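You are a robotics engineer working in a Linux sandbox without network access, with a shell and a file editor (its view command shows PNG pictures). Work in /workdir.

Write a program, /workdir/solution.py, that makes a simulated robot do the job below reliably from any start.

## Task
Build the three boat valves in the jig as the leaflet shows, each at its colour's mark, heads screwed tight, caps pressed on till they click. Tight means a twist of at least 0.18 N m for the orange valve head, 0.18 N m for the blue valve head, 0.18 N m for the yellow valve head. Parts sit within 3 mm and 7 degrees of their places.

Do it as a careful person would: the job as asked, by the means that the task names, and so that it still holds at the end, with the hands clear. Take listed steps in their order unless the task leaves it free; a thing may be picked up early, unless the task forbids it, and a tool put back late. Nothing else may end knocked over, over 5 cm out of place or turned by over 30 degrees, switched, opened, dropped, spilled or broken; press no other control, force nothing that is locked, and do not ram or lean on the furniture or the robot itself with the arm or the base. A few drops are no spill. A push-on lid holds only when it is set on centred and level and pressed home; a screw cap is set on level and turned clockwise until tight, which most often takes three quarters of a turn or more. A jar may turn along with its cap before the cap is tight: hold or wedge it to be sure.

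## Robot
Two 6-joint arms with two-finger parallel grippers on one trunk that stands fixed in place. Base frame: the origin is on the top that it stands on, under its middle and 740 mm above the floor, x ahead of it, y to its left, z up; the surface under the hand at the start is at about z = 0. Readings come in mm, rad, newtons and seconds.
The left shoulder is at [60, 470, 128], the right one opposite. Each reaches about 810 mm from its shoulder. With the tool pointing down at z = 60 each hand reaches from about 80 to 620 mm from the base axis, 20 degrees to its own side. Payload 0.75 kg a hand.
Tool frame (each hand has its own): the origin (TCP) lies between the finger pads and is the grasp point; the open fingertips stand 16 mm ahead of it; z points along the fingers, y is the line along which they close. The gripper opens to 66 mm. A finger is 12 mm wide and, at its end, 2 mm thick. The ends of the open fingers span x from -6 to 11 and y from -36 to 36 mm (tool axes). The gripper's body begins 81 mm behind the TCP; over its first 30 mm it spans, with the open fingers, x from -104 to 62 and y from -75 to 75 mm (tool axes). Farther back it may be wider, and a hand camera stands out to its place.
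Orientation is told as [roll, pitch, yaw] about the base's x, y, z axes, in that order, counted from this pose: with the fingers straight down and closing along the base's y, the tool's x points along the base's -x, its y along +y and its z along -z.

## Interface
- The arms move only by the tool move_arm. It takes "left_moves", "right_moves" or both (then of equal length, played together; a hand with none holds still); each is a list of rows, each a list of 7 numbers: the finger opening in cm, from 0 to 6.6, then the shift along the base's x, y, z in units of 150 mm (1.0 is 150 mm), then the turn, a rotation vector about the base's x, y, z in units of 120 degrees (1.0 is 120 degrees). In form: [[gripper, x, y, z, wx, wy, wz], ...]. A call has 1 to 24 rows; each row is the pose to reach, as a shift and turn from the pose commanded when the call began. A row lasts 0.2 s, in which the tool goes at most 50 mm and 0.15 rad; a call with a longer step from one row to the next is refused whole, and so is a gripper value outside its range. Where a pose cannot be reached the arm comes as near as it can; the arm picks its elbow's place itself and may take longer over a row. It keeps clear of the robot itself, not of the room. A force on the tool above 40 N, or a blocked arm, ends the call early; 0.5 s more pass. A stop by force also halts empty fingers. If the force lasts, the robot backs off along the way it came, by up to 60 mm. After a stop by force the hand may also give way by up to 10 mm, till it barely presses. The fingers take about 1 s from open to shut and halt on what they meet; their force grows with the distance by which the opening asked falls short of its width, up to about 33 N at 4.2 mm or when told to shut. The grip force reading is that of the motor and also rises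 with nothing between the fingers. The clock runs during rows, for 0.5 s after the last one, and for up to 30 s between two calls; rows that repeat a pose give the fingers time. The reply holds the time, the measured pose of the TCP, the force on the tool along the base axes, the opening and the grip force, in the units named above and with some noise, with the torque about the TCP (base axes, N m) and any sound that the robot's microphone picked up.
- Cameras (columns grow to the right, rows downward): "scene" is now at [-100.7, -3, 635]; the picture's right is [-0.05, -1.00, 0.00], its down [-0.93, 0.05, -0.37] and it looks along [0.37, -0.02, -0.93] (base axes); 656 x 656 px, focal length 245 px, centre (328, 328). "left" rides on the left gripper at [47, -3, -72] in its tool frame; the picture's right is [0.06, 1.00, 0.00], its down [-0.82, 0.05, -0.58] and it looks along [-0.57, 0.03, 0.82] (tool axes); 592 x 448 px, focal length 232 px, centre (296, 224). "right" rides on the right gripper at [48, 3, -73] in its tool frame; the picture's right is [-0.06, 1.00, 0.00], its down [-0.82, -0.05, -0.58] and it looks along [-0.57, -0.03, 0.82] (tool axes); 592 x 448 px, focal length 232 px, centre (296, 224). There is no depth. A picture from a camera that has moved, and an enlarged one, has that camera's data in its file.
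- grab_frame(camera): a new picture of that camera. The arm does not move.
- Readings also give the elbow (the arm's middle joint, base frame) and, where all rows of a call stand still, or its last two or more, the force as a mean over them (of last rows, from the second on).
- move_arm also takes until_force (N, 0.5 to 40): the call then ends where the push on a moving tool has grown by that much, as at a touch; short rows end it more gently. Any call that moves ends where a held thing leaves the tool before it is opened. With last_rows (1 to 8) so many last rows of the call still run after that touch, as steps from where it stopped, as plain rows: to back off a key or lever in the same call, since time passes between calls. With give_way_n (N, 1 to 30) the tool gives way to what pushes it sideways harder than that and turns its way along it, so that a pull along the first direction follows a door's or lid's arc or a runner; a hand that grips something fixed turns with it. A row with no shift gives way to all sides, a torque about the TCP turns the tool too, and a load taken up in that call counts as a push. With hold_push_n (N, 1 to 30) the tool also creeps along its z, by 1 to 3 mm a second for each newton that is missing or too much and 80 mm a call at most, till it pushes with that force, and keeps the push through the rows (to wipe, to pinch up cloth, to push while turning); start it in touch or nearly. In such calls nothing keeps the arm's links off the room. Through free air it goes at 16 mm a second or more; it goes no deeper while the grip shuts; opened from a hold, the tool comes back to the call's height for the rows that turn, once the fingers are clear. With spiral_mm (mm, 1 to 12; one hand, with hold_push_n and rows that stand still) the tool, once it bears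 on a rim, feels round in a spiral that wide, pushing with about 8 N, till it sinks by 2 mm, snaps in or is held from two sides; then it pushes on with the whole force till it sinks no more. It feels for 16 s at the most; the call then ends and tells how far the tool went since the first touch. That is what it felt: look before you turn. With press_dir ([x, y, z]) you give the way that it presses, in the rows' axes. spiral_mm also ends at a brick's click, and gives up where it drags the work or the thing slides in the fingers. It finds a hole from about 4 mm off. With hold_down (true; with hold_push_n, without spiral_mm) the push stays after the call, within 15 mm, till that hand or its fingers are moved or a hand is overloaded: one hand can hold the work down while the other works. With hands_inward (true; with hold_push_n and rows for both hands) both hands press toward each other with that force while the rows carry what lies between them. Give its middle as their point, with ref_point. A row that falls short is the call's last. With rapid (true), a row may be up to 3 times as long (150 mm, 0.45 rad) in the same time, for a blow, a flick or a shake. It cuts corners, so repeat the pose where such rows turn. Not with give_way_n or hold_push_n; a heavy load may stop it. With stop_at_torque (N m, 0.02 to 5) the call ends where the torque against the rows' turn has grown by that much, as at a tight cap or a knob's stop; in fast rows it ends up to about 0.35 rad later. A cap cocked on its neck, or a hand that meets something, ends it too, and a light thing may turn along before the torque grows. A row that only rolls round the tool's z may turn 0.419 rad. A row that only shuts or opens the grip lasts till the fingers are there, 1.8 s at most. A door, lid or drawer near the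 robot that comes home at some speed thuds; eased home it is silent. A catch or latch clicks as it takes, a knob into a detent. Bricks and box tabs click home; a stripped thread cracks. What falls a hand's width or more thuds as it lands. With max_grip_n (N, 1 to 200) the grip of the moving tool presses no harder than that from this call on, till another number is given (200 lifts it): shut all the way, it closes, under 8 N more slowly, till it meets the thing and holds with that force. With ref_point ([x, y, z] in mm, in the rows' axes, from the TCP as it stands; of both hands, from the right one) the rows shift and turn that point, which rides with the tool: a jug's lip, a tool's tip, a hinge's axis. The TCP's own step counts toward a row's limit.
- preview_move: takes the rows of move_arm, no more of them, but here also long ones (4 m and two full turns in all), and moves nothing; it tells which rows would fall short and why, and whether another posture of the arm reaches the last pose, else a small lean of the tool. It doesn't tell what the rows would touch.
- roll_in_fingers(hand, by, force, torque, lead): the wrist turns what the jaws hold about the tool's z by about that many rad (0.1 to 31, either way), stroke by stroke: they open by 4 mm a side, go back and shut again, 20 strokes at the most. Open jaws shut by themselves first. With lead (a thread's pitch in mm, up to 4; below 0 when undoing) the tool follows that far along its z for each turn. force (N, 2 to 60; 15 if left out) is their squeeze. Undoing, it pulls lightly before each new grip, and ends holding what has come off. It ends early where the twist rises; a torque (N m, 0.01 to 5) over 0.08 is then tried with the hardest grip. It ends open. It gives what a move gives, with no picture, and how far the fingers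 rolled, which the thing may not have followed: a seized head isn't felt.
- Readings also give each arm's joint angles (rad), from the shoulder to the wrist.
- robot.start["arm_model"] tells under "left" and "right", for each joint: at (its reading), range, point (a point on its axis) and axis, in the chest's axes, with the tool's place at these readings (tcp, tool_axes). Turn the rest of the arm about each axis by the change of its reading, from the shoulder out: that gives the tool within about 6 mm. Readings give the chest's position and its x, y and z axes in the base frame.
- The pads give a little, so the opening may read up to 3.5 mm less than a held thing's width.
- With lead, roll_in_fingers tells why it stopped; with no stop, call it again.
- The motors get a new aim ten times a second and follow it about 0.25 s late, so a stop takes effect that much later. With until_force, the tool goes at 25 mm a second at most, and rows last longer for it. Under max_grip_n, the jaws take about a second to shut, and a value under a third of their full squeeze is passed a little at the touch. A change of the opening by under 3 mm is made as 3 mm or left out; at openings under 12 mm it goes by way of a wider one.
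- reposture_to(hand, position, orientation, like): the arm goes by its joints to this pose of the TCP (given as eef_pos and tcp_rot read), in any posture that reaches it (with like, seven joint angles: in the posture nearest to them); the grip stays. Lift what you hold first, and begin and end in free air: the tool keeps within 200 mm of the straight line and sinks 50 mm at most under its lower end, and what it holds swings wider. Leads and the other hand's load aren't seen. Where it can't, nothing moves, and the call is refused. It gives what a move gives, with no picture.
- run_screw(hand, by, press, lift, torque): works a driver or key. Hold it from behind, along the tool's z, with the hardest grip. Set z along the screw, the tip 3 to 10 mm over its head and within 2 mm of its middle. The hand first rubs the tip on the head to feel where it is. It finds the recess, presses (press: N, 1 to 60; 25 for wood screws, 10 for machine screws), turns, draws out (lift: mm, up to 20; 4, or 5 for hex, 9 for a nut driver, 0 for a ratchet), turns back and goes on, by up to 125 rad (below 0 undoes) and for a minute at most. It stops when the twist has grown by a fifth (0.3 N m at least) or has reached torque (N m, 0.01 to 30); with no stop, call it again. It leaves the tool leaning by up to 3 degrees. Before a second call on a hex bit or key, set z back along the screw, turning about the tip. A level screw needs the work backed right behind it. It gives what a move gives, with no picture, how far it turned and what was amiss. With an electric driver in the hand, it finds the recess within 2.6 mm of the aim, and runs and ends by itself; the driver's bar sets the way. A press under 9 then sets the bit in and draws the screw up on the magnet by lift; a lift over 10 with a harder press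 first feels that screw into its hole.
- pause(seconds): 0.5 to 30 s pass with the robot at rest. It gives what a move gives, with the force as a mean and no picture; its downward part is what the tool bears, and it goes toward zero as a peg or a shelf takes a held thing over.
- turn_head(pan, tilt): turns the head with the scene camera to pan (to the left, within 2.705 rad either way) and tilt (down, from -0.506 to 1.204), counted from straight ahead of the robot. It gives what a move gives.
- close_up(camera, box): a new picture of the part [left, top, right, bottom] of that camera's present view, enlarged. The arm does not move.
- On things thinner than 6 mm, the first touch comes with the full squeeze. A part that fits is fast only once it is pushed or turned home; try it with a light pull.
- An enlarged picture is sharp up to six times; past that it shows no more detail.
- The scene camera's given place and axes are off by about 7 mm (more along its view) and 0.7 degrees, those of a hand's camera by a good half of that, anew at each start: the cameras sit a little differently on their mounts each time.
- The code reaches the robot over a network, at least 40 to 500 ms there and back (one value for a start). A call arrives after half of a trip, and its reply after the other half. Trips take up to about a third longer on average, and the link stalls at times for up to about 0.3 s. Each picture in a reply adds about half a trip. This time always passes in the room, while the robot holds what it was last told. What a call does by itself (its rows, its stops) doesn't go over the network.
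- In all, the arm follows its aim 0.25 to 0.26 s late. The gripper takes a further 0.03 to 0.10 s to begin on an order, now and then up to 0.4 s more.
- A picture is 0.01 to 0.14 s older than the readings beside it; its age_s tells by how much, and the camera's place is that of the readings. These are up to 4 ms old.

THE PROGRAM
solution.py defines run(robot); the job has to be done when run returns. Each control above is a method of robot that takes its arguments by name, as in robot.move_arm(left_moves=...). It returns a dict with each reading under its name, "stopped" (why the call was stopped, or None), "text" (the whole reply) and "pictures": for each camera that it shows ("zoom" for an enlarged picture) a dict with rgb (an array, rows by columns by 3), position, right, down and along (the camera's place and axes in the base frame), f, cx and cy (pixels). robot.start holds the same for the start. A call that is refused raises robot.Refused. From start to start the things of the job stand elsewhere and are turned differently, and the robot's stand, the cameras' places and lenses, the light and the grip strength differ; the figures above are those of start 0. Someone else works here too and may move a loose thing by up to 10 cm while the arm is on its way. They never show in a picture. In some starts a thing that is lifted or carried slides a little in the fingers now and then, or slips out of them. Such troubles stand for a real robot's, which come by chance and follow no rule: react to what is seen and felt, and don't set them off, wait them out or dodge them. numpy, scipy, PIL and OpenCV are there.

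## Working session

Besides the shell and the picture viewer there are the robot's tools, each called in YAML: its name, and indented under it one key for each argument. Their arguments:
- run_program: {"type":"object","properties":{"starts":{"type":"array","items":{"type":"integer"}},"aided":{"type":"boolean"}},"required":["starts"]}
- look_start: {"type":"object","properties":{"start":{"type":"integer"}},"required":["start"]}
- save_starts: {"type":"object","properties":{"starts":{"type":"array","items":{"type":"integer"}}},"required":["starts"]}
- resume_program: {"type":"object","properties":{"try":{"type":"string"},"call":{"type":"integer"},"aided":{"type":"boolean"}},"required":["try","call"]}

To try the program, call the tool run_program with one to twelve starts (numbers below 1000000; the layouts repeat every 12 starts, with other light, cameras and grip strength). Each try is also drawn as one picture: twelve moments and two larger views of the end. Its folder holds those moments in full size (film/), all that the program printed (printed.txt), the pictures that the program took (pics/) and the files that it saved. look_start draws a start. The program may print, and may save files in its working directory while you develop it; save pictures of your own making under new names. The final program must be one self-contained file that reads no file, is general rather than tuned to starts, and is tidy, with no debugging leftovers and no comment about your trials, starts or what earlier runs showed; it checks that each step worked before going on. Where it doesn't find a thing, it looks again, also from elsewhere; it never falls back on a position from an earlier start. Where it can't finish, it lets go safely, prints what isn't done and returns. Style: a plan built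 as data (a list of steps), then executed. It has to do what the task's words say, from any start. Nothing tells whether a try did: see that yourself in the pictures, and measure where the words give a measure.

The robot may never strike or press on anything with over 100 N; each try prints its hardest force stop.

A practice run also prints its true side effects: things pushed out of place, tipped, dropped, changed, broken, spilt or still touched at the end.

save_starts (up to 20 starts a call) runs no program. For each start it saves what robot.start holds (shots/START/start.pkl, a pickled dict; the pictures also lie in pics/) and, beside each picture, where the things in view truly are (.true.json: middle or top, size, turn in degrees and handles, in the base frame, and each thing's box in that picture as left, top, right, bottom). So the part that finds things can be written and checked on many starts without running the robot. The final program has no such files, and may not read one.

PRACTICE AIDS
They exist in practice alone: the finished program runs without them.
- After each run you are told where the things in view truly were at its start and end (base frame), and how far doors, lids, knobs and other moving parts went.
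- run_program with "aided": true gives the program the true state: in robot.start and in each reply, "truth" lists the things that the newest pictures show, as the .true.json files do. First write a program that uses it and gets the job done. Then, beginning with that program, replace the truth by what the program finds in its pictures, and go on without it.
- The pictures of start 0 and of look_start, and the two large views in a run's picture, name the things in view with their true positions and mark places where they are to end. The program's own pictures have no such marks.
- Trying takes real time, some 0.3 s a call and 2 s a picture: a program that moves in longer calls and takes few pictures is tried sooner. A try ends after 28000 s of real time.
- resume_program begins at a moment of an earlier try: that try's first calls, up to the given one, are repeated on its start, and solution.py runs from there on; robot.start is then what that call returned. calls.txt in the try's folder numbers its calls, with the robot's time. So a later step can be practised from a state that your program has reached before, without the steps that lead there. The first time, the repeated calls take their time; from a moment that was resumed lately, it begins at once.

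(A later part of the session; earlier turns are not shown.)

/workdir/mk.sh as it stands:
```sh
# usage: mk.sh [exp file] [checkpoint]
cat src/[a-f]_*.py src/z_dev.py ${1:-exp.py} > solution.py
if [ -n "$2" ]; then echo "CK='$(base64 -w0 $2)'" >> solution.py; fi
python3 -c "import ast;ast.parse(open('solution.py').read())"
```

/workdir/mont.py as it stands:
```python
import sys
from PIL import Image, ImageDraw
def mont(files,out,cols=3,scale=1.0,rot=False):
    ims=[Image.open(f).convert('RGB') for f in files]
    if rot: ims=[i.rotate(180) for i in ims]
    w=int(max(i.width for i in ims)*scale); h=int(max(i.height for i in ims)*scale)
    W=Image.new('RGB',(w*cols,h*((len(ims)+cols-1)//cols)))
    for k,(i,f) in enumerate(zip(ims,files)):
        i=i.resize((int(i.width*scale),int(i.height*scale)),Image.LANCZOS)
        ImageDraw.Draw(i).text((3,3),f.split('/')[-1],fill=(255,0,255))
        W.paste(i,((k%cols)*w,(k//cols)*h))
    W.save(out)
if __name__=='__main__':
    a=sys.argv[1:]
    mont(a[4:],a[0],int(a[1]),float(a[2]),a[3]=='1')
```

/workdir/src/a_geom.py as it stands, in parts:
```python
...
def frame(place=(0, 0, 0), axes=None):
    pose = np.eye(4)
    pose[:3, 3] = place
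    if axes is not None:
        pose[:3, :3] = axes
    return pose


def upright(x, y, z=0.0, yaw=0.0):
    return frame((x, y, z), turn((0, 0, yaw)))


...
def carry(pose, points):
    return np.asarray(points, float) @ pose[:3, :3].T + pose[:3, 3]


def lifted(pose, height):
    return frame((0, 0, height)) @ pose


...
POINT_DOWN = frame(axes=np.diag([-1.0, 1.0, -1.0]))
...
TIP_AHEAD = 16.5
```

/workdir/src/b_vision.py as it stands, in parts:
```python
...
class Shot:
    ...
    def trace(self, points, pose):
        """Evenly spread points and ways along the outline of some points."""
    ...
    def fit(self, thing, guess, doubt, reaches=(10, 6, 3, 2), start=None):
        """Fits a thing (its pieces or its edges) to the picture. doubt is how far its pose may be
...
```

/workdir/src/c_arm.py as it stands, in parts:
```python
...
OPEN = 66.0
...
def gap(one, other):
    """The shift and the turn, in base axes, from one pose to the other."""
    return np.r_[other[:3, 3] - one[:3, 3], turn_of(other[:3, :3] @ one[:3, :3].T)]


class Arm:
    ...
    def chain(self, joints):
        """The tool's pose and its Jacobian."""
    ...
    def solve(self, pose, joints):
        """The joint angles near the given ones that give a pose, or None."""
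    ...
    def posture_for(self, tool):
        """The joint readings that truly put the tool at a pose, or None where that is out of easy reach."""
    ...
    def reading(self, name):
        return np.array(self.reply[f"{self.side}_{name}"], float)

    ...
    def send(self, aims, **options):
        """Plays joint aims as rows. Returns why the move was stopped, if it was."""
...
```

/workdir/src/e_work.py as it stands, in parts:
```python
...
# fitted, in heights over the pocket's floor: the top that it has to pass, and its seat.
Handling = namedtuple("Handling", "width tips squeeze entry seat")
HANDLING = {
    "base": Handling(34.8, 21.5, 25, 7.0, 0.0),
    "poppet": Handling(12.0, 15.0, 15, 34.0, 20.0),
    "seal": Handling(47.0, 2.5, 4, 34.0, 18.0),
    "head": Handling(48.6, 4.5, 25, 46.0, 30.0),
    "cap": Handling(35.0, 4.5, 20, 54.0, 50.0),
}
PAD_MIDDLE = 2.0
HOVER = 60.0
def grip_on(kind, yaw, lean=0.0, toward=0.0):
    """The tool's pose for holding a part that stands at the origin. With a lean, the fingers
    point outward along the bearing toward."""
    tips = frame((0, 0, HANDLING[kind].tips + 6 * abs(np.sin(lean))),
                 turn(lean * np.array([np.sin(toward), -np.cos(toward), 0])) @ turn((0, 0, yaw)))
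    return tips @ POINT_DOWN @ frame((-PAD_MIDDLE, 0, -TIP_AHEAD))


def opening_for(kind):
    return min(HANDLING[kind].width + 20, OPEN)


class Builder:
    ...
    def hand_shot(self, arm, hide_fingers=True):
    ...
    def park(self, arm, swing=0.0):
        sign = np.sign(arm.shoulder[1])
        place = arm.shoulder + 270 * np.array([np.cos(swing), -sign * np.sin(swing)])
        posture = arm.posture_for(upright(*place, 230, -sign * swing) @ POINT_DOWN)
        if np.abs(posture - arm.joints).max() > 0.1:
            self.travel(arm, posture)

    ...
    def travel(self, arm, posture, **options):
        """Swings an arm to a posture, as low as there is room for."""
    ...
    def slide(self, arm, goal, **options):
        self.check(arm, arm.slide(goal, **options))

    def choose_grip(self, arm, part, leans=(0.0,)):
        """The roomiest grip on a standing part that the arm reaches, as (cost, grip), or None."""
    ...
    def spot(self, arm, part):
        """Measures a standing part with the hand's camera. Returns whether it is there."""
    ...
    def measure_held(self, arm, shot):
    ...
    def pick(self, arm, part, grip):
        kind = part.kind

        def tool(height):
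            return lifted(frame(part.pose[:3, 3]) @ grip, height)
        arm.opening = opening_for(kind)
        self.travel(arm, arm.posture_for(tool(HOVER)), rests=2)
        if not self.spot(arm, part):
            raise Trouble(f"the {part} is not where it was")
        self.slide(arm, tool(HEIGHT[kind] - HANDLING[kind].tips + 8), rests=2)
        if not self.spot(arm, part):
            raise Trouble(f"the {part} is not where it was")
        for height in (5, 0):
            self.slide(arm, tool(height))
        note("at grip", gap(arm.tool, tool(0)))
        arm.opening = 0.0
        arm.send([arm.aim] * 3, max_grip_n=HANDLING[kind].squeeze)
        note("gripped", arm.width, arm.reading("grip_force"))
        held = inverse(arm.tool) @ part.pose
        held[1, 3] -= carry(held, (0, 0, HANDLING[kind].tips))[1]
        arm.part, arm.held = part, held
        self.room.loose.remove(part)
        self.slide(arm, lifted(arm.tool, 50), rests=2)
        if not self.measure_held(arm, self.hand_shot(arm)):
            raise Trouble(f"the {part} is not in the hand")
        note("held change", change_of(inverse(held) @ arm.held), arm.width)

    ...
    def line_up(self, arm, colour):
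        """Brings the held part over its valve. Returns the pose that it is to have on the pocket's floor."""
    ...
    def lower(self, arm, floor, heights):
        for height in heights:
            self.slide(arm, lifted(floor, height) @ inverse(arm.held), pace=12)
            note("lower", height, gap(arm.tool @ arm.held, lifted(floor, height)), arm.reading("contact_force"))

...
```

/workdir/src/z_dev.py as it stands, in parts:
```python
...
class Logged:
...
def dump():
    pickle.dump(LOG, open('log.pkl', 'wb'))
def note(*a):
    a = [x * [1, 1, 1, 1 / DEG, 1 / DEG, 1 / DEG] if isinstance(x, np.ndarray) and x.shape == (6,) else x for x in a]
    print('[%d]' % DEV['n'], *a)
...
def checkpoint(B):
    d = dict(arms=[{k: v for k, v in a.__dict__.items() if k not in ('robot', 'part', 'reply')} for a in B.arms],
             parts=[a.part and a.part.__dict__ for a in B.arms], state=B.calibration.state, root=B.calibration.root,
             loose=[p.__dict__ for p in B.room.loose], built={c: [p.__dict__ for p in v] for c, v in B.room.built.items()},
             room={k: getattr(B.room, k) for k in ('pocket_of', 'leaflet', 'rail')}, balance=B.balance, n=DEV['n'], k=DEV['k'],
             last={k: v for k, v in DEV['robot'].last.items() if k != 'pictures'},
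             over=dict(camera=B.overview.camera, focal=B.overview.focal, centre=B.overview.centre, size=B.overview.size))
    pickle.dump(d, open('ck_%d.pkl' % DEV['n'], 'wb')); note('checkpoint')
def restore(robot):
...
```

View /workdir/pics/m.png

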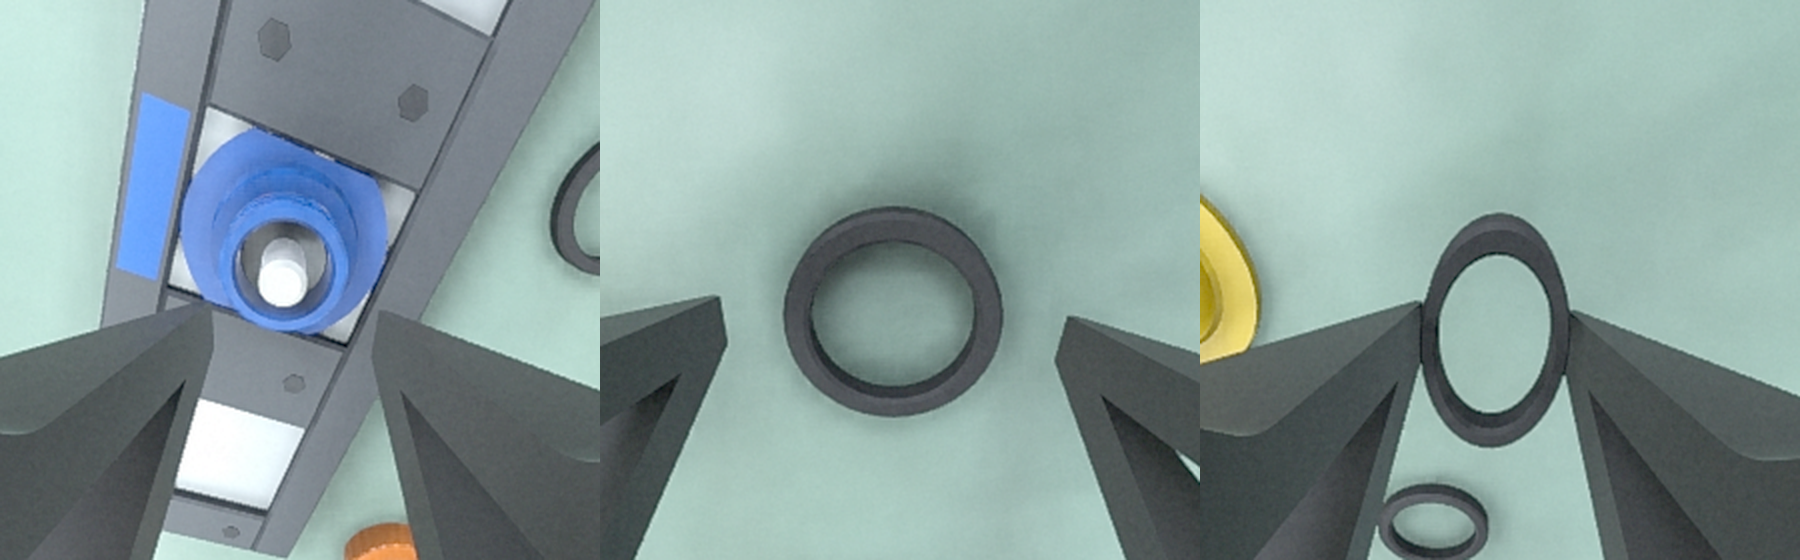

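```bash
cd /workdir && cat > exp.py <<'E'
def run(robot):
    robot = Logged(robot); B = restore(robot); L, R = B.arms; arm = L
    try:
        part = min((p for p in B.room.loose if p.kind == 'seal'), key=lambda p: np.linalg.norm(p.pose[:2, 3] - L.shoulder))
        grip = B.choose_grip(L, part)[1]
        tool = lambda h: lifted(frame(part.pose[:3, 3]) @ grip, h)
        arm.opening = 66
        B.travel(arm, arm.posture_for(tool(HOVER)), rests=2); B.spot(arm, part)
        for h in (14, 5, 0): B.slide(arm, tool(h))
        for w in (48, 47, 46, 45, 44, 42):
            arm.opening = 56; arm.send([arm.aim] * 2); print('open', arm.width)
            arm.opening = w; arm.send([arm.aim] * 3); note('asked', w, arm.width, arm.reading('grip_force'))
            B.slide(arm, tool(20), rests=2); note('lifted', arm.width, arm.reading('grip_force'))
            shot = B.hand_shot(arm); print([t for t in robot.truth if 'seal' in t['name']][:3])
            for h in (5, 0): B.slide(arm, tool(h))
    except Exception: traceback.print_exc(file=__import__('sys').stdout)
    dump()
E
sh mk.sh exp.py runs/009_start1/ck_82.pkl
```

```text
(no output)
```

resume_program:
  try: "009_start1"
  call: 82
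  aided: true

```text
start 1: the program ran to its end; ended at 179 s after 41 calls; force stops 0; side effects: none; picture: runs/010_start1/film.png
truly, at the start (base frame, mm): orange valve base middle [181.0, 94.0, 17.0], turned 12.0 degrees; white poppet middle [413.0, 131.0, 13.0], turned -43.0 degrees; black seal middle [360.0, 285.0, 4.0], turned 55.0 degrees; blue valve base middle [532.0, 446.0, 17.0], turned 129.0 degrees; white poppet middle [431.0, 204.0, 13.0], turned -2.0 degrees; black seal middle [375.0, 47.0, 4.0], turned -4.0 degrees; yellow valve base middle [227.0, 264.0, 17.0], turned 141.0 degrees; white poppet middle [343.0, 401.0, 13.0], turned -50.0 degrees; black seal middle [265.0, 361.0, 4.0], turned -143.0 degrees; orange valve head middle [381.0, -145.0, 14.0], turned -168.0 degrees; orange dust cap middle [251.0, -276.0, 8.0], turned 128.0 degrees; blue valve head middle [112.0, -260.0, 14.0], turned 113.0 degrees; blue dust cap middle [320.0, -331.0, 8.0], turned 118.0 degrees; yellow valve head middle [168.0, -182.0, 14.0], turned -100.0 degrees; yellow dust cap middle [159.0, -347.0, 8.0], turned -61.0 degrees; leaflet middle [630.0, -6.0, 133.0], turned -91.0 degrees
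truly, at the end (base frame, mm): orange valve base middle [181.0, 94.0, 17.0], turned 12.0 degrees; white poppet middle [413.0, 131.0, 13.0], turned -43.0 degrees; black seal middle [360.0, 285.0, 4.0], turned 55.0 degrees; blue valve base middle [269.0, 0.0, 30.0], turned 89.0 degrees; white poppet middle [431.0, 204.0, 13.0], turned -2.0 degrees; black seal middle [375.0, 47.0, 4.0], turned -4.0 degrees; yellow valve base middle [227.0, 264.0, 17.0], turned 141.0 degrees; white poppet middle [269.0, 0.0, 46.0], turned -112.0 degrees; black seal middle [264.0, 341.0, 23.0], turned 140.0 degrees; orange valve head middle [381.0, -145.0, 14.0], turned -168.0 degrees; orange dust cap middle [251.0, -276.0, 8.0], turned 128.0 degrees; blue valve head middle [112.0, -260.0, 14.0], turned 113.0 degrees; blue dust cap middle [320.0, -331.0, 8.0], turned 118.0 degrees; yellow valve head middle [168.0, -182.0, 14.0], turned -100.0 degrees; yellow dust cap middle [159.0, -347.0, 8.0], turned -61.0 degrees
4.0], 'size': [47.0, 47.0, 8.0], 'yaw': -4.0, 'tilt': 0, 'foot_top_z': [0.0, 8.0]}, {'name': 'black seal', 'centre': [265.0, 361.0, 4.0], 'size': [47.0, 47.0, 8.0], 'yaw': -143.0, 'tilt': 0, 'foot_top_z': [0.0, 8.0]}]
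open 55.9
[95] asked 47 46.9 0.3
[96] lifted 46.9 0.6
[{'name': 'black seal', 'centre': [360.0, 285.0, 4.0], 'size': [47.0, 47.0, 8.0], 'yaw': 55.0, 'tilt': 0, 'foot_top_z': [0.0, 8.0]}, {'name': 'black seal', 'centre': [375.0, 47.0, 4.0], 'size': [47.0, 47.0, 8.0], 'yaw': -4.0, 'tilt': 0, 'foot_top_z': [0.0, 8.0]}, {'name': 'black seal', 'centre': [267.0, 361.0, 27.0], 'size': [47.0, 47.0, 8.0], 'yaw': -143.0, 'tilt': 1, 'foot_top_z': [22.0, 31.0]}]
open 55.9
[101] asked 46 46.2 0.2
[102] lifted 46.2 1.0
[{'name': 'black seal', 'centre': [360.0, 285.0, 4.0], 'size': [47.0, 47.0, 8.0], 'yaw': 55.0, 'tilt': 0, 'foot_top_z': [0.0, 8.0]}, {'name': 'black seal', 'centre': [375.0, 47.0, 4.0], 'size': [47.0, 47.0, 8.0], 'yaw': -4.0, 'tilt': 0, 'foot_top_z': [0.0, 8.0]}, {'name': 'black seal', 'centre': [268.0, 358.0, 25.0], 'size': [47.0, 47.0, 8.0], 'yaw': -143.0, 'tilt': 1, 'foot_top_z': [21.0, 30.0]}]
open 56.4
[107] asked 45 44.9 0.8
[108] lifted 44.6 0.1
[{'name': 'black seal', 'centre': [360.0, 285.0, 4.0], 'size': [47.0, 47.0, 8.0], 'yaw': 55.0, 'tilt': 0, 'foot_top_z': [0.0, 8.0]}, {'name': 'black seal', 'centre': [375.0, 47.0, 4.0], 'size': [47.0, 47.0, 8.0], 'yaw': -4.0, 'tilt': 0, 'foot_top_z': [0.0, 8.0]}, {'name': 'black seal', 'centre': [269.0, 358.0, 4.0], 'size': [47.0, 47.0, 8.0], 'yaw': -144.0, 'tilt': 0, 'foot_top_z': [0.0, 8.0]}]
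open 55.7
[113] asked 44 43.7 0.1
[114] lifted 43.7 0.1
[{'name': 'black seal', 'centre': [360.0, 285.0, 4.0], 'size': [47.0, 47.0, 8.0], 'yaw': 55.0, 'tilt': 0, 'foot_top_z': [0.0, 8.0]}, {'name': 'black seal', 'centre': [375.0, 47.0, 4.0], 'size': [47.0, 47.0, 8.0], 'yaw': -4.0, 'tilt': 0, 'foot_top_z': [0.0, 8.0]}, {'name': 'black seal', 'centre': [264.0, 340.0, 23.0], 'size': [47.0, 47.0, 8.0], 'yaw': 144.0, 'tilt': 90, 'foot_top_z': [-10.0, 56.0]}]
open 55.7
[119] asked 42 41.6 0.1
[120] lifted 41.6 0.1
[{'name': 'black seal', 'centre': [360.0, 285.0, 4.0], 'size': [47.0, 47.0, 8.0], 'yaw': 55.0, 'tilt': 0, 'foot_top_z': [0.0, 8.0]}, {'name': 'black seal', 'centre': [375.0, 47.0, 4.0], 'size': [47.0, 47.0, 8.0], 'yaw': -4.0, 'tilt': 0, 'foot_top_z': [0.0, 8.0]}, {'name': 'black seal', 'centre': [264.0, 341.0, 23.0], 'size': [47.0, 47.0, 8.0], 'yaw': 142.0, 'tilt': 90, 'foot_top_z': [-10.0, 56.0]}]
```

```bash
cd /workdir && cut -c1-200 runs/010_start1/printed.txt | head -12; python3 - <<'E'
from PIL import Image
import glob, numpy as np
fs=sorted(glob.glob('/workdir/runs/010_start1/pics/*left.png'))[-6:]
ims=[Image.open(f).crop((150,20,450,300)).resize((600,560),Image.LANCZOS) for f in fs]
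Image.fromarray((255*(np.vstack([np.hstack(ims[:3]),np.hstack(ims[3:])])/255)**0.6).astype(np.uint8)).save('/workdir/pics/m.png')
E
```

```text
[84] #28 black seal sup 0.99 n 108 [255.03 363.53  -0.24] yaw -0.0 tilt 2.5 TRUE [265.0, 361.0, 4.0] yaw -143.0 tilt 0 err [-9.81  2.46 -0.25]
open 55.9
[89] asked 48 47.8 0.0
[90] lifted 47.8 0.0
[{'name': 'black seal', 'centre': [360.0, 285.0, 4.0], 'size': [47.0, 47.0, 8.0], 'yaw': 55.0, 'tilt': 0, 'foot_top_z': [0.0, 8.0]}, {'name': 'black seal', 'centre': [375.0, 47.0, 4.0], 'size': [47.0,
open 55.9
[95] asked 47 46.9 0.3
[96] lifted 46.9 0.6
[{'name': 'black seal', 'centre': [360.0, 285.0, 4.0], 'size': [47.0, 47.0, 8.0], 'yaw': 55.0, 'tilt': 0, 'foot_top_z': [0.0, 8.0]}, {'name': 'black seal', 'centre': [375.0, 47.0, 4.0], 'size': [47.0,
open 55.9
[101] asked 46 46.2 0.2
[102] lifted 46.2 1.0
```

View /workdir/pics/m.png

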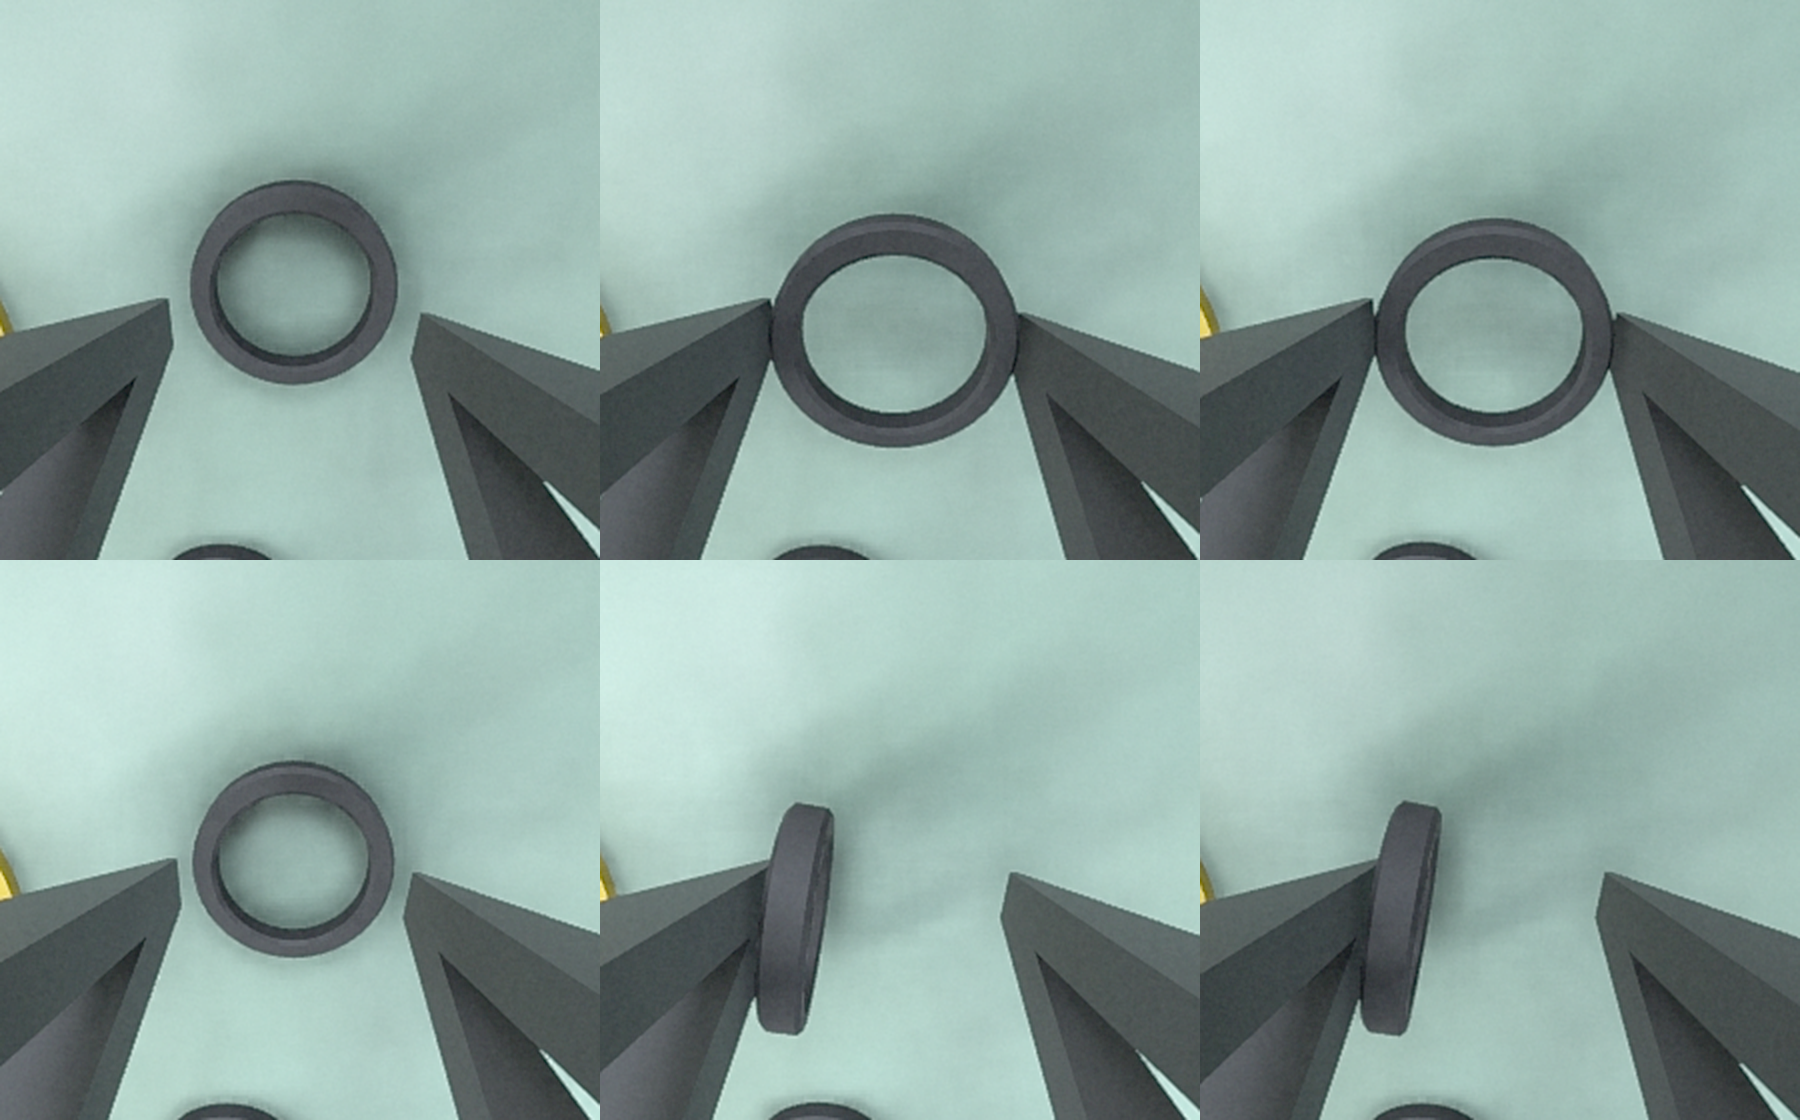

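```bash
cd /workdir && python3 - <<'E'
s=open('src/e_work.py').read()
s=s.replace('''"width tips squeeze entry seat")''','''"width tips squeeze entry seat aside", defaults=(0.0,))''')
s=s.replace('''Handling(47.0, 2.5, 4, 34.0, 18.0)''','''Handling(5.0, 4.0, 12, 34.0, 18.0, 21.0)''')
s=s.replace("frame((-PAD_MIDDLE, 0, -TIP_AHEAD))","frame((-PAD_MIDDLE, -HANDLING[kind].aside, -TIP_AHEAD))")
s=s.replace("held[1, 3] -= carry(held, (0, 0, HANDLING[kind].tips))[1]","held[1, 3] -= carry(held, (0, 0, HANDLING[kind].tips))[1] - HANDLING[kind].aside")
s=s.replace("PAD_MIDDLE = 2.0","PAD_MIDDLE = 2.8")
s=s.replace("min(HANDLING[kind].width + 20, OPEN)","min(HANDLING[kind].width + 18, OPEN)")
open('src/e_work.py','w').write(s)
E
cat > exp.py <<'E'
def run(robot):
    robot = Logged(robot); B = restore(robot); L, R = B.arms; arm = L
    try:
        part = min((p for p in B.room.loose if p.kind == 'seal'), key=lambda p: np.linalg.norm(p.pose[:2, 3] - L.shoulder))
        B.pick(L, part, B.choose_grip(L, part)[1])
        floor = B.line_up(arm, 'blue'); checkpoint(B)
        B.lower(arm, floor, (40, 36, 32, 29))
        shot = B.hand_shot(arm); B.measure_held(arm, shot)
        arm.opening = 12; arm.part = None; arm.send([arm.aim] * 3); note(arm.width)
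        shot = B.hand_shot(arm)
        B.slide(arm, lifted(arm.tool, 30), rests=2)
        part.pose = lifted(floor, 18); B.room.built['blue'].append(part)
        shot = B.hand_shot(arm); fit = shot.fit(part.pieces, part.pose, [4, 4, 6, 0.1, 0.1, 1e-3]); trace('placed black seal', shot, fit, part.pieces)
        B.park(L); checkpoint(B)
        part = [p for p in B.room.loose if str(p) == 'blue head'][0]
        B.pick(R, part, B.choose_grip(R, part)[1]); checkpoint(B)
        floor = B.line_up(R, 'blue'); checkpoint(B)
    except Exception: traceback.print_exc(file=__import__('sys').stdout)
    dump()
E
sh mk.sh exp.py runs/009_start1/ck_82.pkl
```

```text
(no output)
```

resume_program:
  try: "009_start1"
  call: 82
  aided: true

```text
start 1: the program ran to its end; ended at 178 s after 34 calls; force stops 0; side effects: boat head blue is still touched; picture: runs/011_start1/film.png
truly, at the start (base frame, mm): orange valve base middle [181.0, 94.0, 17.0], turned 12.0 degrees; white poppet middle [413.0, 131.0, 13.0], turned -43.0 degrees; black seal middle [360.0, 285.0, 4.0], turned 55.0 degrees; blue valve base middle [532.0, 446.0, 17.0], turned 129.0 degrees; white poppet middle [431.0, 204.0, 13.0], turned -2.0 degrees; black seal middle [375.0, 47.0, 4.0], turned -4.0 degrees; yellow valve base middle [227.0, 264.0, 17.0], turned 141.0 degrees; white poppet middle [343.0, 401.0, 13.0], turned -50.0 degrees; black seal middle [265.0, 361.0, 4.0], turned -143.0 degrees; orange valve head middle [381.0, -145.0, 14.0], turned -168.0 degrees; orange dust cap middle [251.0, -276.0, 8.0], turned 128.0 degrees; blue valve head middle [112.0, -260.0, 14.0], turned 113.0 degrees; blue dust cap middle [320.0, -331.0, 8.0], turned 118.0 degrees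; yellow valve head middle [168.0, -182.0, 14.0], turned -100.0 degrees; yellow dust cap middle [159.0, -347.0, 8.0], turned -61.0 degrees; leaflet middle [630.0, -6.0, 133.0], turned -91.0 degrees
truly, at the end (base frame, mm): orange valve base middle [181.0, 94.0, 17.0], turned 12.0 degrees; white poppet middle [413.0, 131.0, 13.0], turned -43.0 degrees; black seal middle [360.0, 285.0, 4.0], turned 55.0 degrees; blue valve base middle [270.0, 0.0, 30.0], turned 89.0 degrees; white poppet middle [431.0, 204.0, 13.0], turned -2.0 degrees; black seal middle [375.0, 47.0, 4.0], turned -4.0 degrees; yellow valve base middle [227.0, 264.0, 17.0], turned 141.0 degrees; white poppet middle [270.0, 0.0, 46.0], turned -112.0 degrees; black seal middle [271.0, 0.0, 49.0], turned -173.0 degrees; orange valve head middle [381.0, -145.0, 14.0], turned -168.0 degrees; orange dust cap middle [251.0, -276.0, 8.0], turned 128.0 degrees; blue valve head middle [269.0, -1.0, 85.0], turned 98.0 degrees; blue dust cap middle [320.0, -331.0, 8.0], turned 118.0 degrees; yellow valve head middle [168.0, -182.0, 14.0], turned -100.0 degrees; yellow dust cap middle [159.0, -347.0, 8.0], turned -61.0 degrees; leaflet middle [630.0, -6.0, 133.0], turned -91.0 degrees
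[84] #28 black seal sup 0.97 n 108 [255.44 363.21  -0.18] yaw -0.0 tilt 2.3 TRUE [265.0, 361.0, 4.0] yaw -143.0 tilt 0 err [-9.4   2.18 -0.18]
[86] #29 black seal sup 0.93 n 108 [255.76 362.66  -0.56] yaw -0.0 tilt 2.0 TRUE [265.0, 361.0, 4.0] yaw -143.0 tilt 0 err [-9.1   1.63 -0.56]
[88] at grip [-0.71 -0.17  0.69  0.04  0.28 -0.11]
[89] gripped 5.3 12.0
[91] #30 held black seal sup 0.87 n 95 [257.46 361.3   51.47] yaw -0.0 tilt 0.1 TRUE [267.0, 359.0, 56.0] yaw -144.0 tilt 0 err [-9.55  2.3  -0.53]
[91] held change [-0.65 -0.44 -0.37  0.04  0.27 -0.  ] 5.3
[94] #31 held black seal sup 0.82 n 95 [268.67   2.96  60.28] yaw -28.6 tilt 0.4 TRUE [270.0, 1.0, 64.0] yaw -173.0 tilt 0 err [-1.31  1.93  0.28]
[94] held change [-0.09  0.08  0.07  0.05  0.31  0.  ]
[94] #32 jig sup 0.98 n 172 [267.91   1.75   0.53] yaw 1.1 tilt 0.1 
[94] jig off [ 0.23 -0.64  0.02 -0.09  0.04 -0.01]
[94] checkpoint
[95] lower 40 [-0.75 -0.5  -1.24  0.07 -0.07 -0.  ] [ 0.7 -0.5  2.8]
[96] lower 36 [-0.87 -0.2   0.67  0.11 -0.05 -0.  ] [-0.4 -0.7  2.1]
[97] lower 32 [0.07 0.27 0.03 0.11 0.14 0.24] [ 0.4 -1.9  4.4]
[98] lower 29 [ 0.14  0.61 -2.55  0.19  0.17  0.26] [ 0.4 -0.7  7.8]
[99] #33 held black seal sup 0.82 n 96 [267.92   0.8   45.51] yaw -29.0 tilt 0.2 TRUE [270.0, -1.0, 49.0] yaw -173.0 tilt 2 err [-2.09  1.8   0.51]
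[100] 12.4
[103] #34 placed black seal sup 0.61 n 96 [269.33   0.99  38.  ] yaw -28.9 tilt 8.0 TRUE [271.0, 0.0, 49.0] yaw -173.0 tilt 2 err [-1.19  0.69 -7.04]
[104] checkpoint
[106] #35 blue head sup 0.88 n 122 [ 114.1  -258.35   -2.29] yaw -0.0 tilt 0.4 TRUE [112.0, -260.0, 14.0] yaw 113.0 tilt 0 err [ 2.11  1.75 -2.29]
[108] #36 blue head sup 0.90 n 156 [ 114.6  -258.21   -1.54] yaw 0.0 tilt 0.7 TRUE [112.0, -260.0, 14.0] yaw 113.0 tilt 0 err [ 2.62  1.96 -1.54]
[110] at grip [-0.06 -0.51  0.06 -0.12 -0.04  0.  ]
[111] gripped 47.8 23.6
[113] #37 held blue head sup 0.87 n 181 [ 117.26 -257.15   49.49] yaw -0.2 tilt 0.3 TRUE [115.0, -259.0, 64.0] yaw 112.0 tilt 0 err [ 2.2   1.79 -0.51]
[113] held change [ 0.4   0.87 -1.06 -0.05  0.09  0.  ] 47.8
[113] checkpoint
[116] #38 held blue head sup 0.87 n 181 [269.31   1.45  70.53] yaw -13.8 tilt 1.0 TRUE [269.0, -1.0, 85.0] yaw 98.0 tilt 0 err [ 0.46  2.65 -0.48]
[116] held change [-0.07 -0.15  0.   -0.43  0.18 -0.  ]
[116] #39 jig sup 0.99 n 200 [270.06   2.78   0.46] yaw 1.2 tilt 0.1 
[116] jig off [ 1.1   0.32 -0.1   0.08 -0.04 -0.04]
[116] checkpoint
```

```bash
cd /workdir && cut -c1-200 runs/011_start1/printed.txt | head -22; cat > crop.py <<'E'
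import sys, glob, numpy as np
from PIL import Image, ImageDraw
# crop.py cols files... : brightened centre crops
cols=int(sys.argv[1]); ims=[]
for f in sys.argv[2:]:
    im=Image.open(f).convert('RGB').crop((146,20,446,300)).resize((450,420),Image.LANCZOS)
    im=Image.fromarray((255*(np.array(im)/255)**0.7).astype(np.uint8)); ImageDraw.Draw(im).text((3,3),f.split('/')[-1],fill=(255,0,255)); ims.append(np.array(im))
while len(ims)%cols: ims.append(ims[0]*0)
Image.fromarray(np.vstack([np.hstack(ims[i:i+cols]) for i in range(0,len(ims),cols)])).save('/workdir/pics/m.png')
E
python3 crop.py 4 runs/011_start1/t0{29,30,31,33,34,36,37,38}.jpg
```

```text
[84] #28 black seal sup 0.97 n 108 [255.44 363.21  -0.18] yaw -0.0 tilt 2.3 TRUE [265.0, 361.0, 4.0] yaw -143.0 tilt 0 err [-9.4   2.18 -0.18]
[86] #29 black seal sup 0.93 n 108 [255.76 362.66  -0.56] yaw -0.0 tilt 2.0 TRUE [265.0, 361.0, 4.0] yaw -143.0 tilt 0 err [-9.1   1.63 -0.56]
[88] at grip [-0.71 -0.17  0.69  0.04  0.28 -0.11]
[89] gripped 5.3 12.0
[91] #30 held black seal sup 0.87 n 95 [257.46 361.3   51.47] yaw -0.0 tilt 0.1 TRUE [267.0, 359.0, 56.0] yaw -144.0 tilt 0 err [-9.55  2.3  -0.53]
[91] held change [-0.65 -0.44 -0.37  0.04  0.27 -0.  ] 5.3
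[94] #31 held black seal sup 0.82 n 95 [268.67   2.96  60.28] yaw -28.6 tilt 0.4 TRUE [270.0, 1.0, 64.0] yaw -173.0 tilt 0 err [-1.31  1.93  0.28]
[94] held change [-0.09  0.08  0.07  0.05  0.31  0.  ]
[94] #32 jig sup 0.98 n 172 [267.91   1.75   0.53] yaw 1.1 tilt 0.1 
[94] jig off [ 0.23 -0.64  0.02 -0.09  0.04 -0.01]
[94] checkpoint
[95] lower 40 [-0.75 -0.5  -1.24  0.07 -0.07 -0.  ] [ 0.7 -0.5  2.8]
[96] lower 36 [-0.87 -0.2   0.67  0.11 -0.05 -0.  ] [-0.4 -0.7  2.1]
[97] lower 32 [0.07 0.27 0.03 0.11 0.14 0.24] [ 0.4 -1.9  4.4]
[98] lower 29 [ 0.14  0.61 -2.55  0.19  0.17  0.26] [ 0.4 -0.7  7.8]
[99] #33 held black seal sup 0.82 n 96 [267.92   0.8   45.51] yaw -29.0 tilt 0.2 TRUE [270.0, -1.0, 49.0] yaw -173.0 tilt 2 err [-2.09  1.8   0.51]
[100] 12.4
[103] #34 placed black seal sup 0.61 n 96 [269.33   0.99  38.  ] yaw -28.9 tilt 8.0 TRUE [271.0, 0.0, 49.0] yaw -173.0 tilt 2 err [-1.19  0.69 -7.04]
[104] checkpoint
[106] #35 blue head sup 0.88 n 122 [ 114.1  -258.35   -2.29] yaw -0.0 tilt 0.4 TRUE [112.0, -260.0, 14.0] yaw 113.0 tilt 0 err [ 2.11  1.75 -2.29]
[108] #36 blue head sup 0.90 n 156 [ 114.6  -258.21   -1.54] yaw 0.0 tilt 0.7 TRUE [112.0, -260.0, 14.0] yaw 113.0 tilt 0 err [ 2.62  1.96 -1.54]
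[110] at grip [-0.06 -0.51  0.06 -0.12 -0.04  0.  ]
```

View /workdir/pics/m.png

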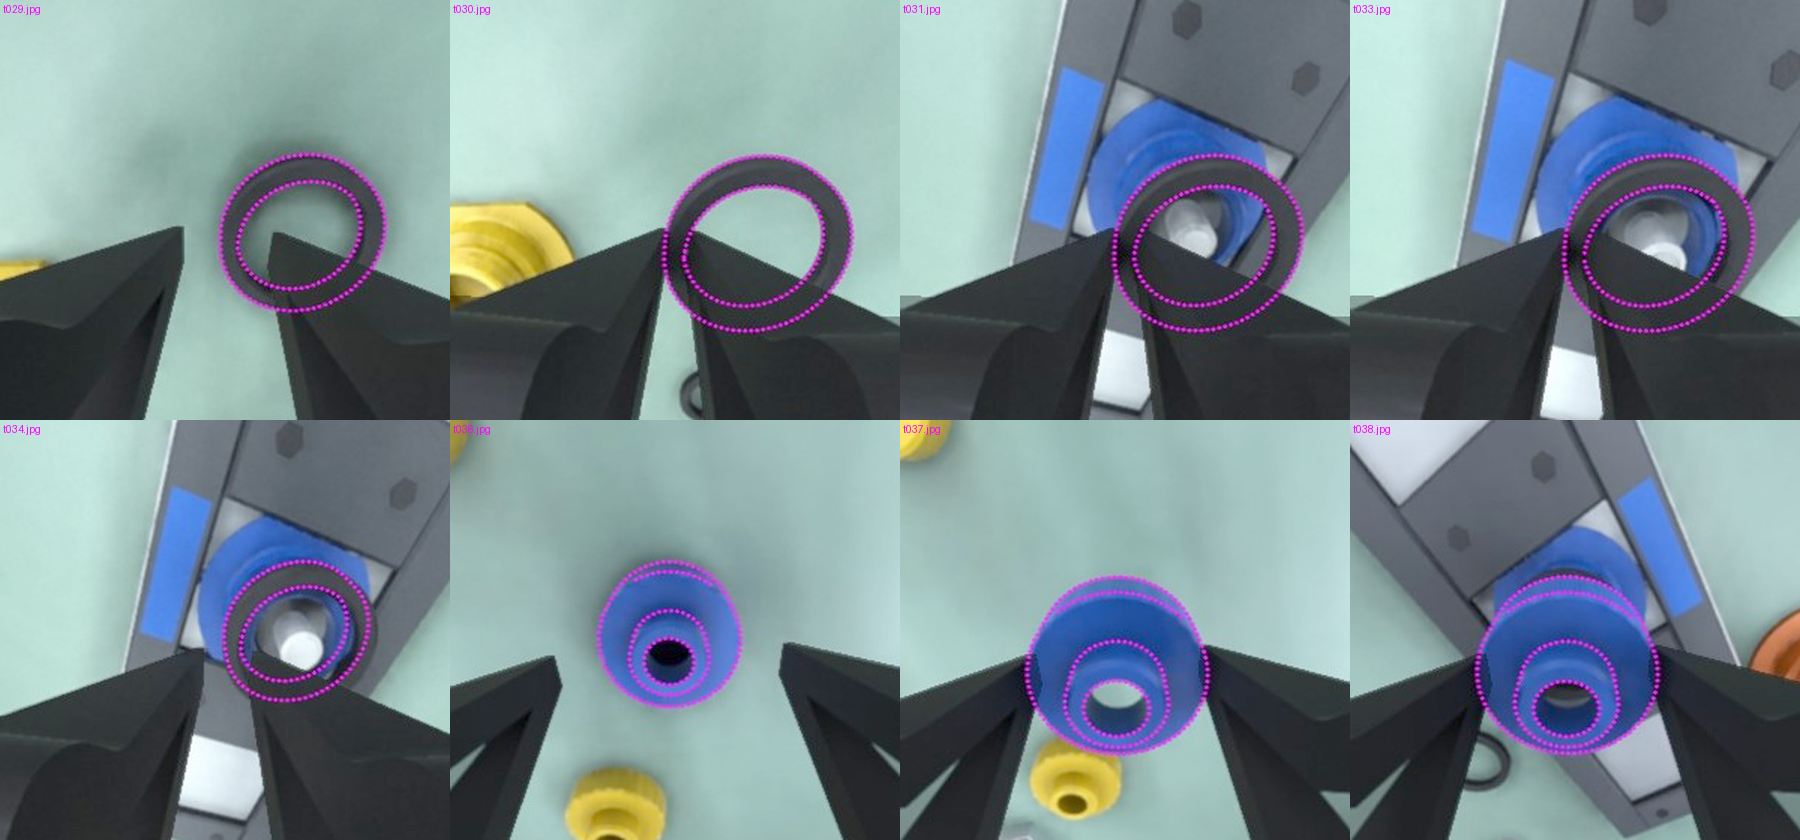

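```bash
cd /workdir && python3 mont.py pics/m.png 3 1 1 runs/004_start1/pics/0{08,09,10,11,12,13}_zoom.png
```

```text
(no output)
```

View /workdir/pics/m.png

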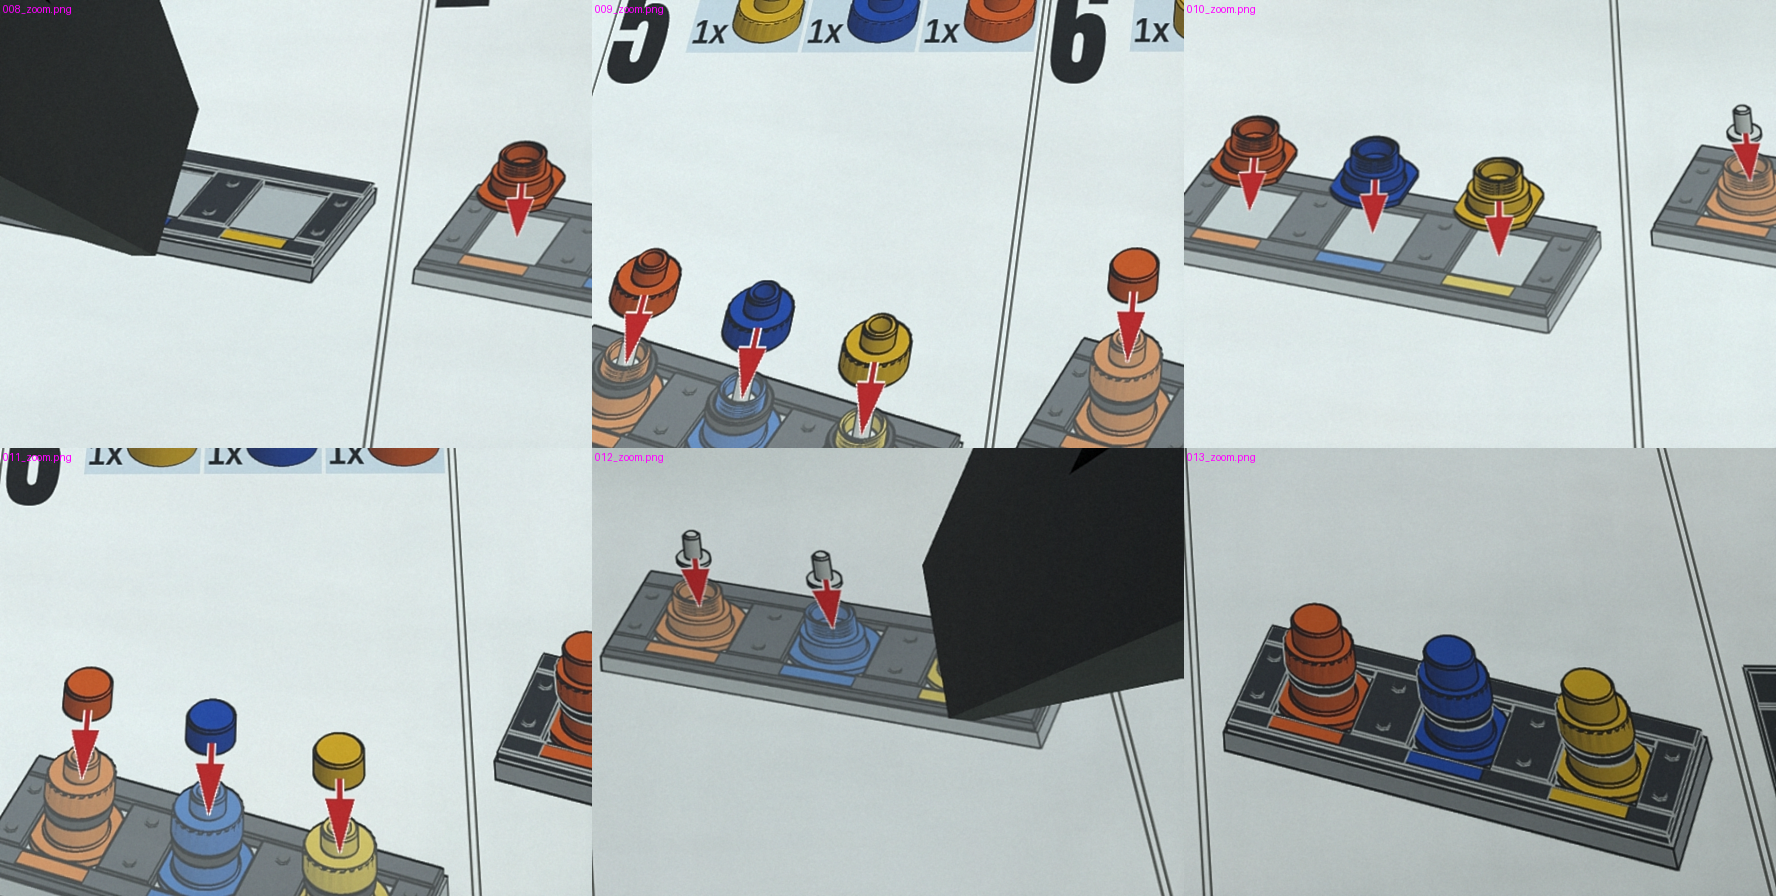

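View /workdir/runs/011_start1/film.png

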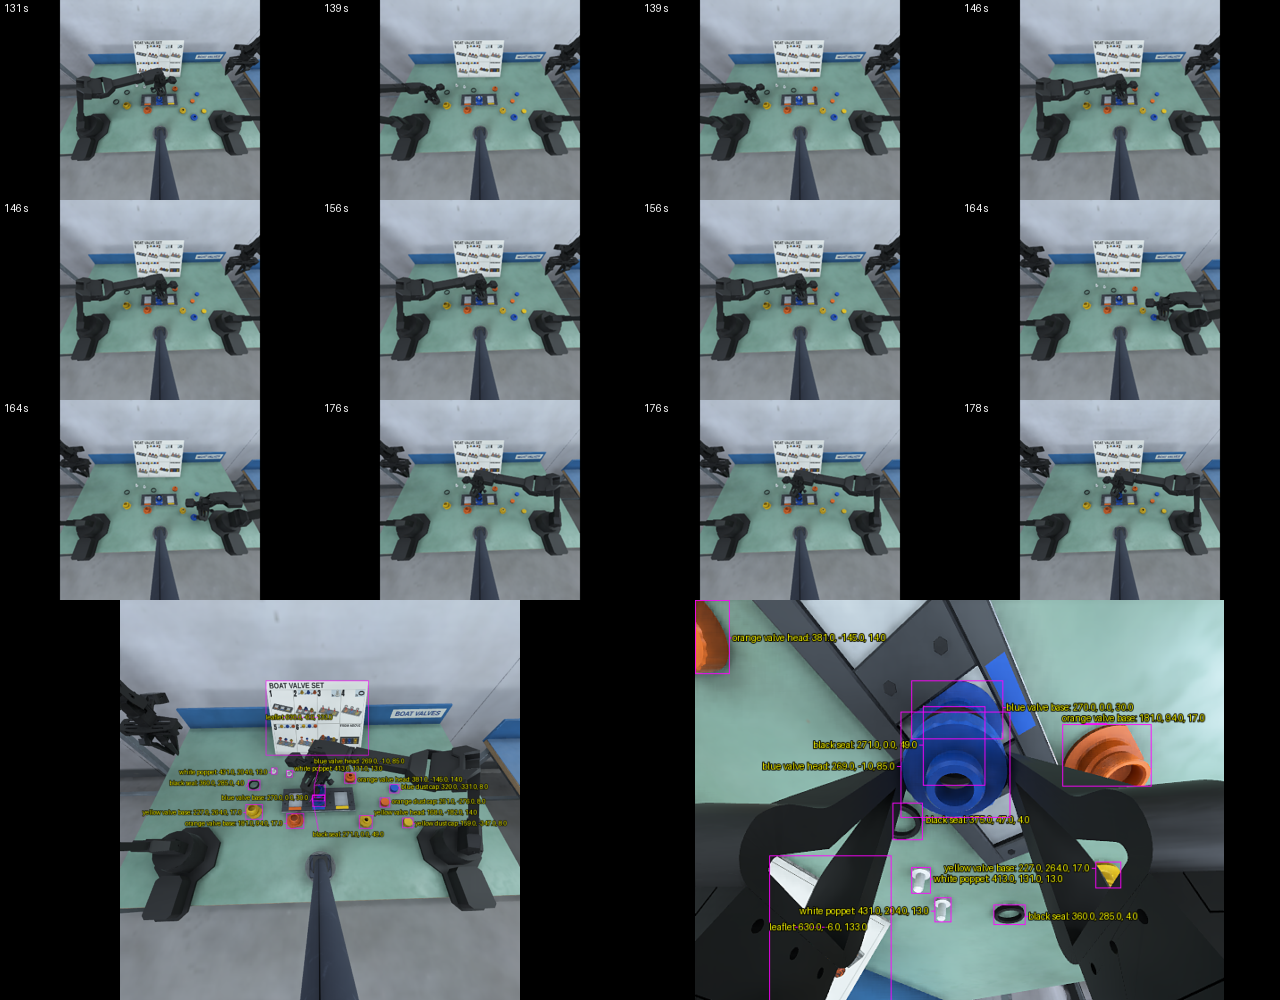

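```bash
cd /workdir && cat > exp.py <<'E'
def run(robot):
    robot = Logged(robot); B = restore(robot); L, R = B.arms; arm = L
    try:
        seal = B.room.built['blue'][-1]; floor = lifted(seal.pose, -18)
        arm.opening = 39.5
        grip = upright(0, 0, 0, -0.9) @ POINT_DOWN @ frame((-3, 0, -TIP_AHEAD))
        tool = lambda h: lifted(frame(floor[:3, 3]) @ grip, h)
        B.travel(arm, arm.posture_for(tool(80)))
        B.slide(arm, tool(56), rests=2)
        shot = B.hand_shot(arm); base = B.room.built['blue'][0]
        fit = shot.fit(seal.pieces, lifted(floor, 32), [4, 4, 3, 0.1, 0.1, 1e-3]); trace('placed black seal', shot, fit, seal.pieces)
        for h in (48, 43): B.slide(arm, tool(h)); note(h, gap(arm.tool, tool(0)))
        for i in range(14):
            down = np.linalg.solve(arm.chain(arm.joints)[1], [0, 0, -2, 0, 0, 0])
            arm.send([arm.aim + down] * 3); note(i, gap(tool(0), arm.tool), arm.reading('mean force') if 'left_mean force' in arm.reply else arm.reading('contact_force'), (arm.aim - arm.joints)[1:3] * 1000)
        B.slide(arm, tool(60), rests=2)
        shot = B.hand_shot(arm)
        fit = shot.fit(seal.pieces, lifted(floor, 18), [4, 4, 3, 0.1, 0.1, 1e-3]); trace('placed black seal', shot, fit, seal.pieces)
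        B.park(L); checkpoint(B)
        part = [p for p in B.room.loose if str(p) == 'blue head'][0]
        B.pick(R, part, B.choose_grip(R, part)[1])
        floor = B.line_up(R, 'blue'); DEV['floor'] = floor; print(repr(floor.tolist())); checkpoint(B)
    except Exception: traceback.print_exc(file=__import__('sys').stdout)
    dump()
E
sh mk.sh exp.py runs/011_start1/ck_104.pkl; tail -22 runs/011_start1/calls.txt | head -12; head -3 runs/011_start1/calls.txt
```

```text
95 149.2 s move_arm
96 150.3 s move_arm
97 151.3 s move_arm
98 152.4 s move_arm
99 152.6 s grab_frame
100 154.0 s move_arm
101 154.2 s grab_frame
102 155.8 s move_arm
103 155.9 s grab_frame
104 160.5 s move_arm
105 164.5 s move_arm
106 164.6 s grab_frame
1 2.4 s move_arm
2 5.9 s move_arm
3 7.1 s turn_head
```

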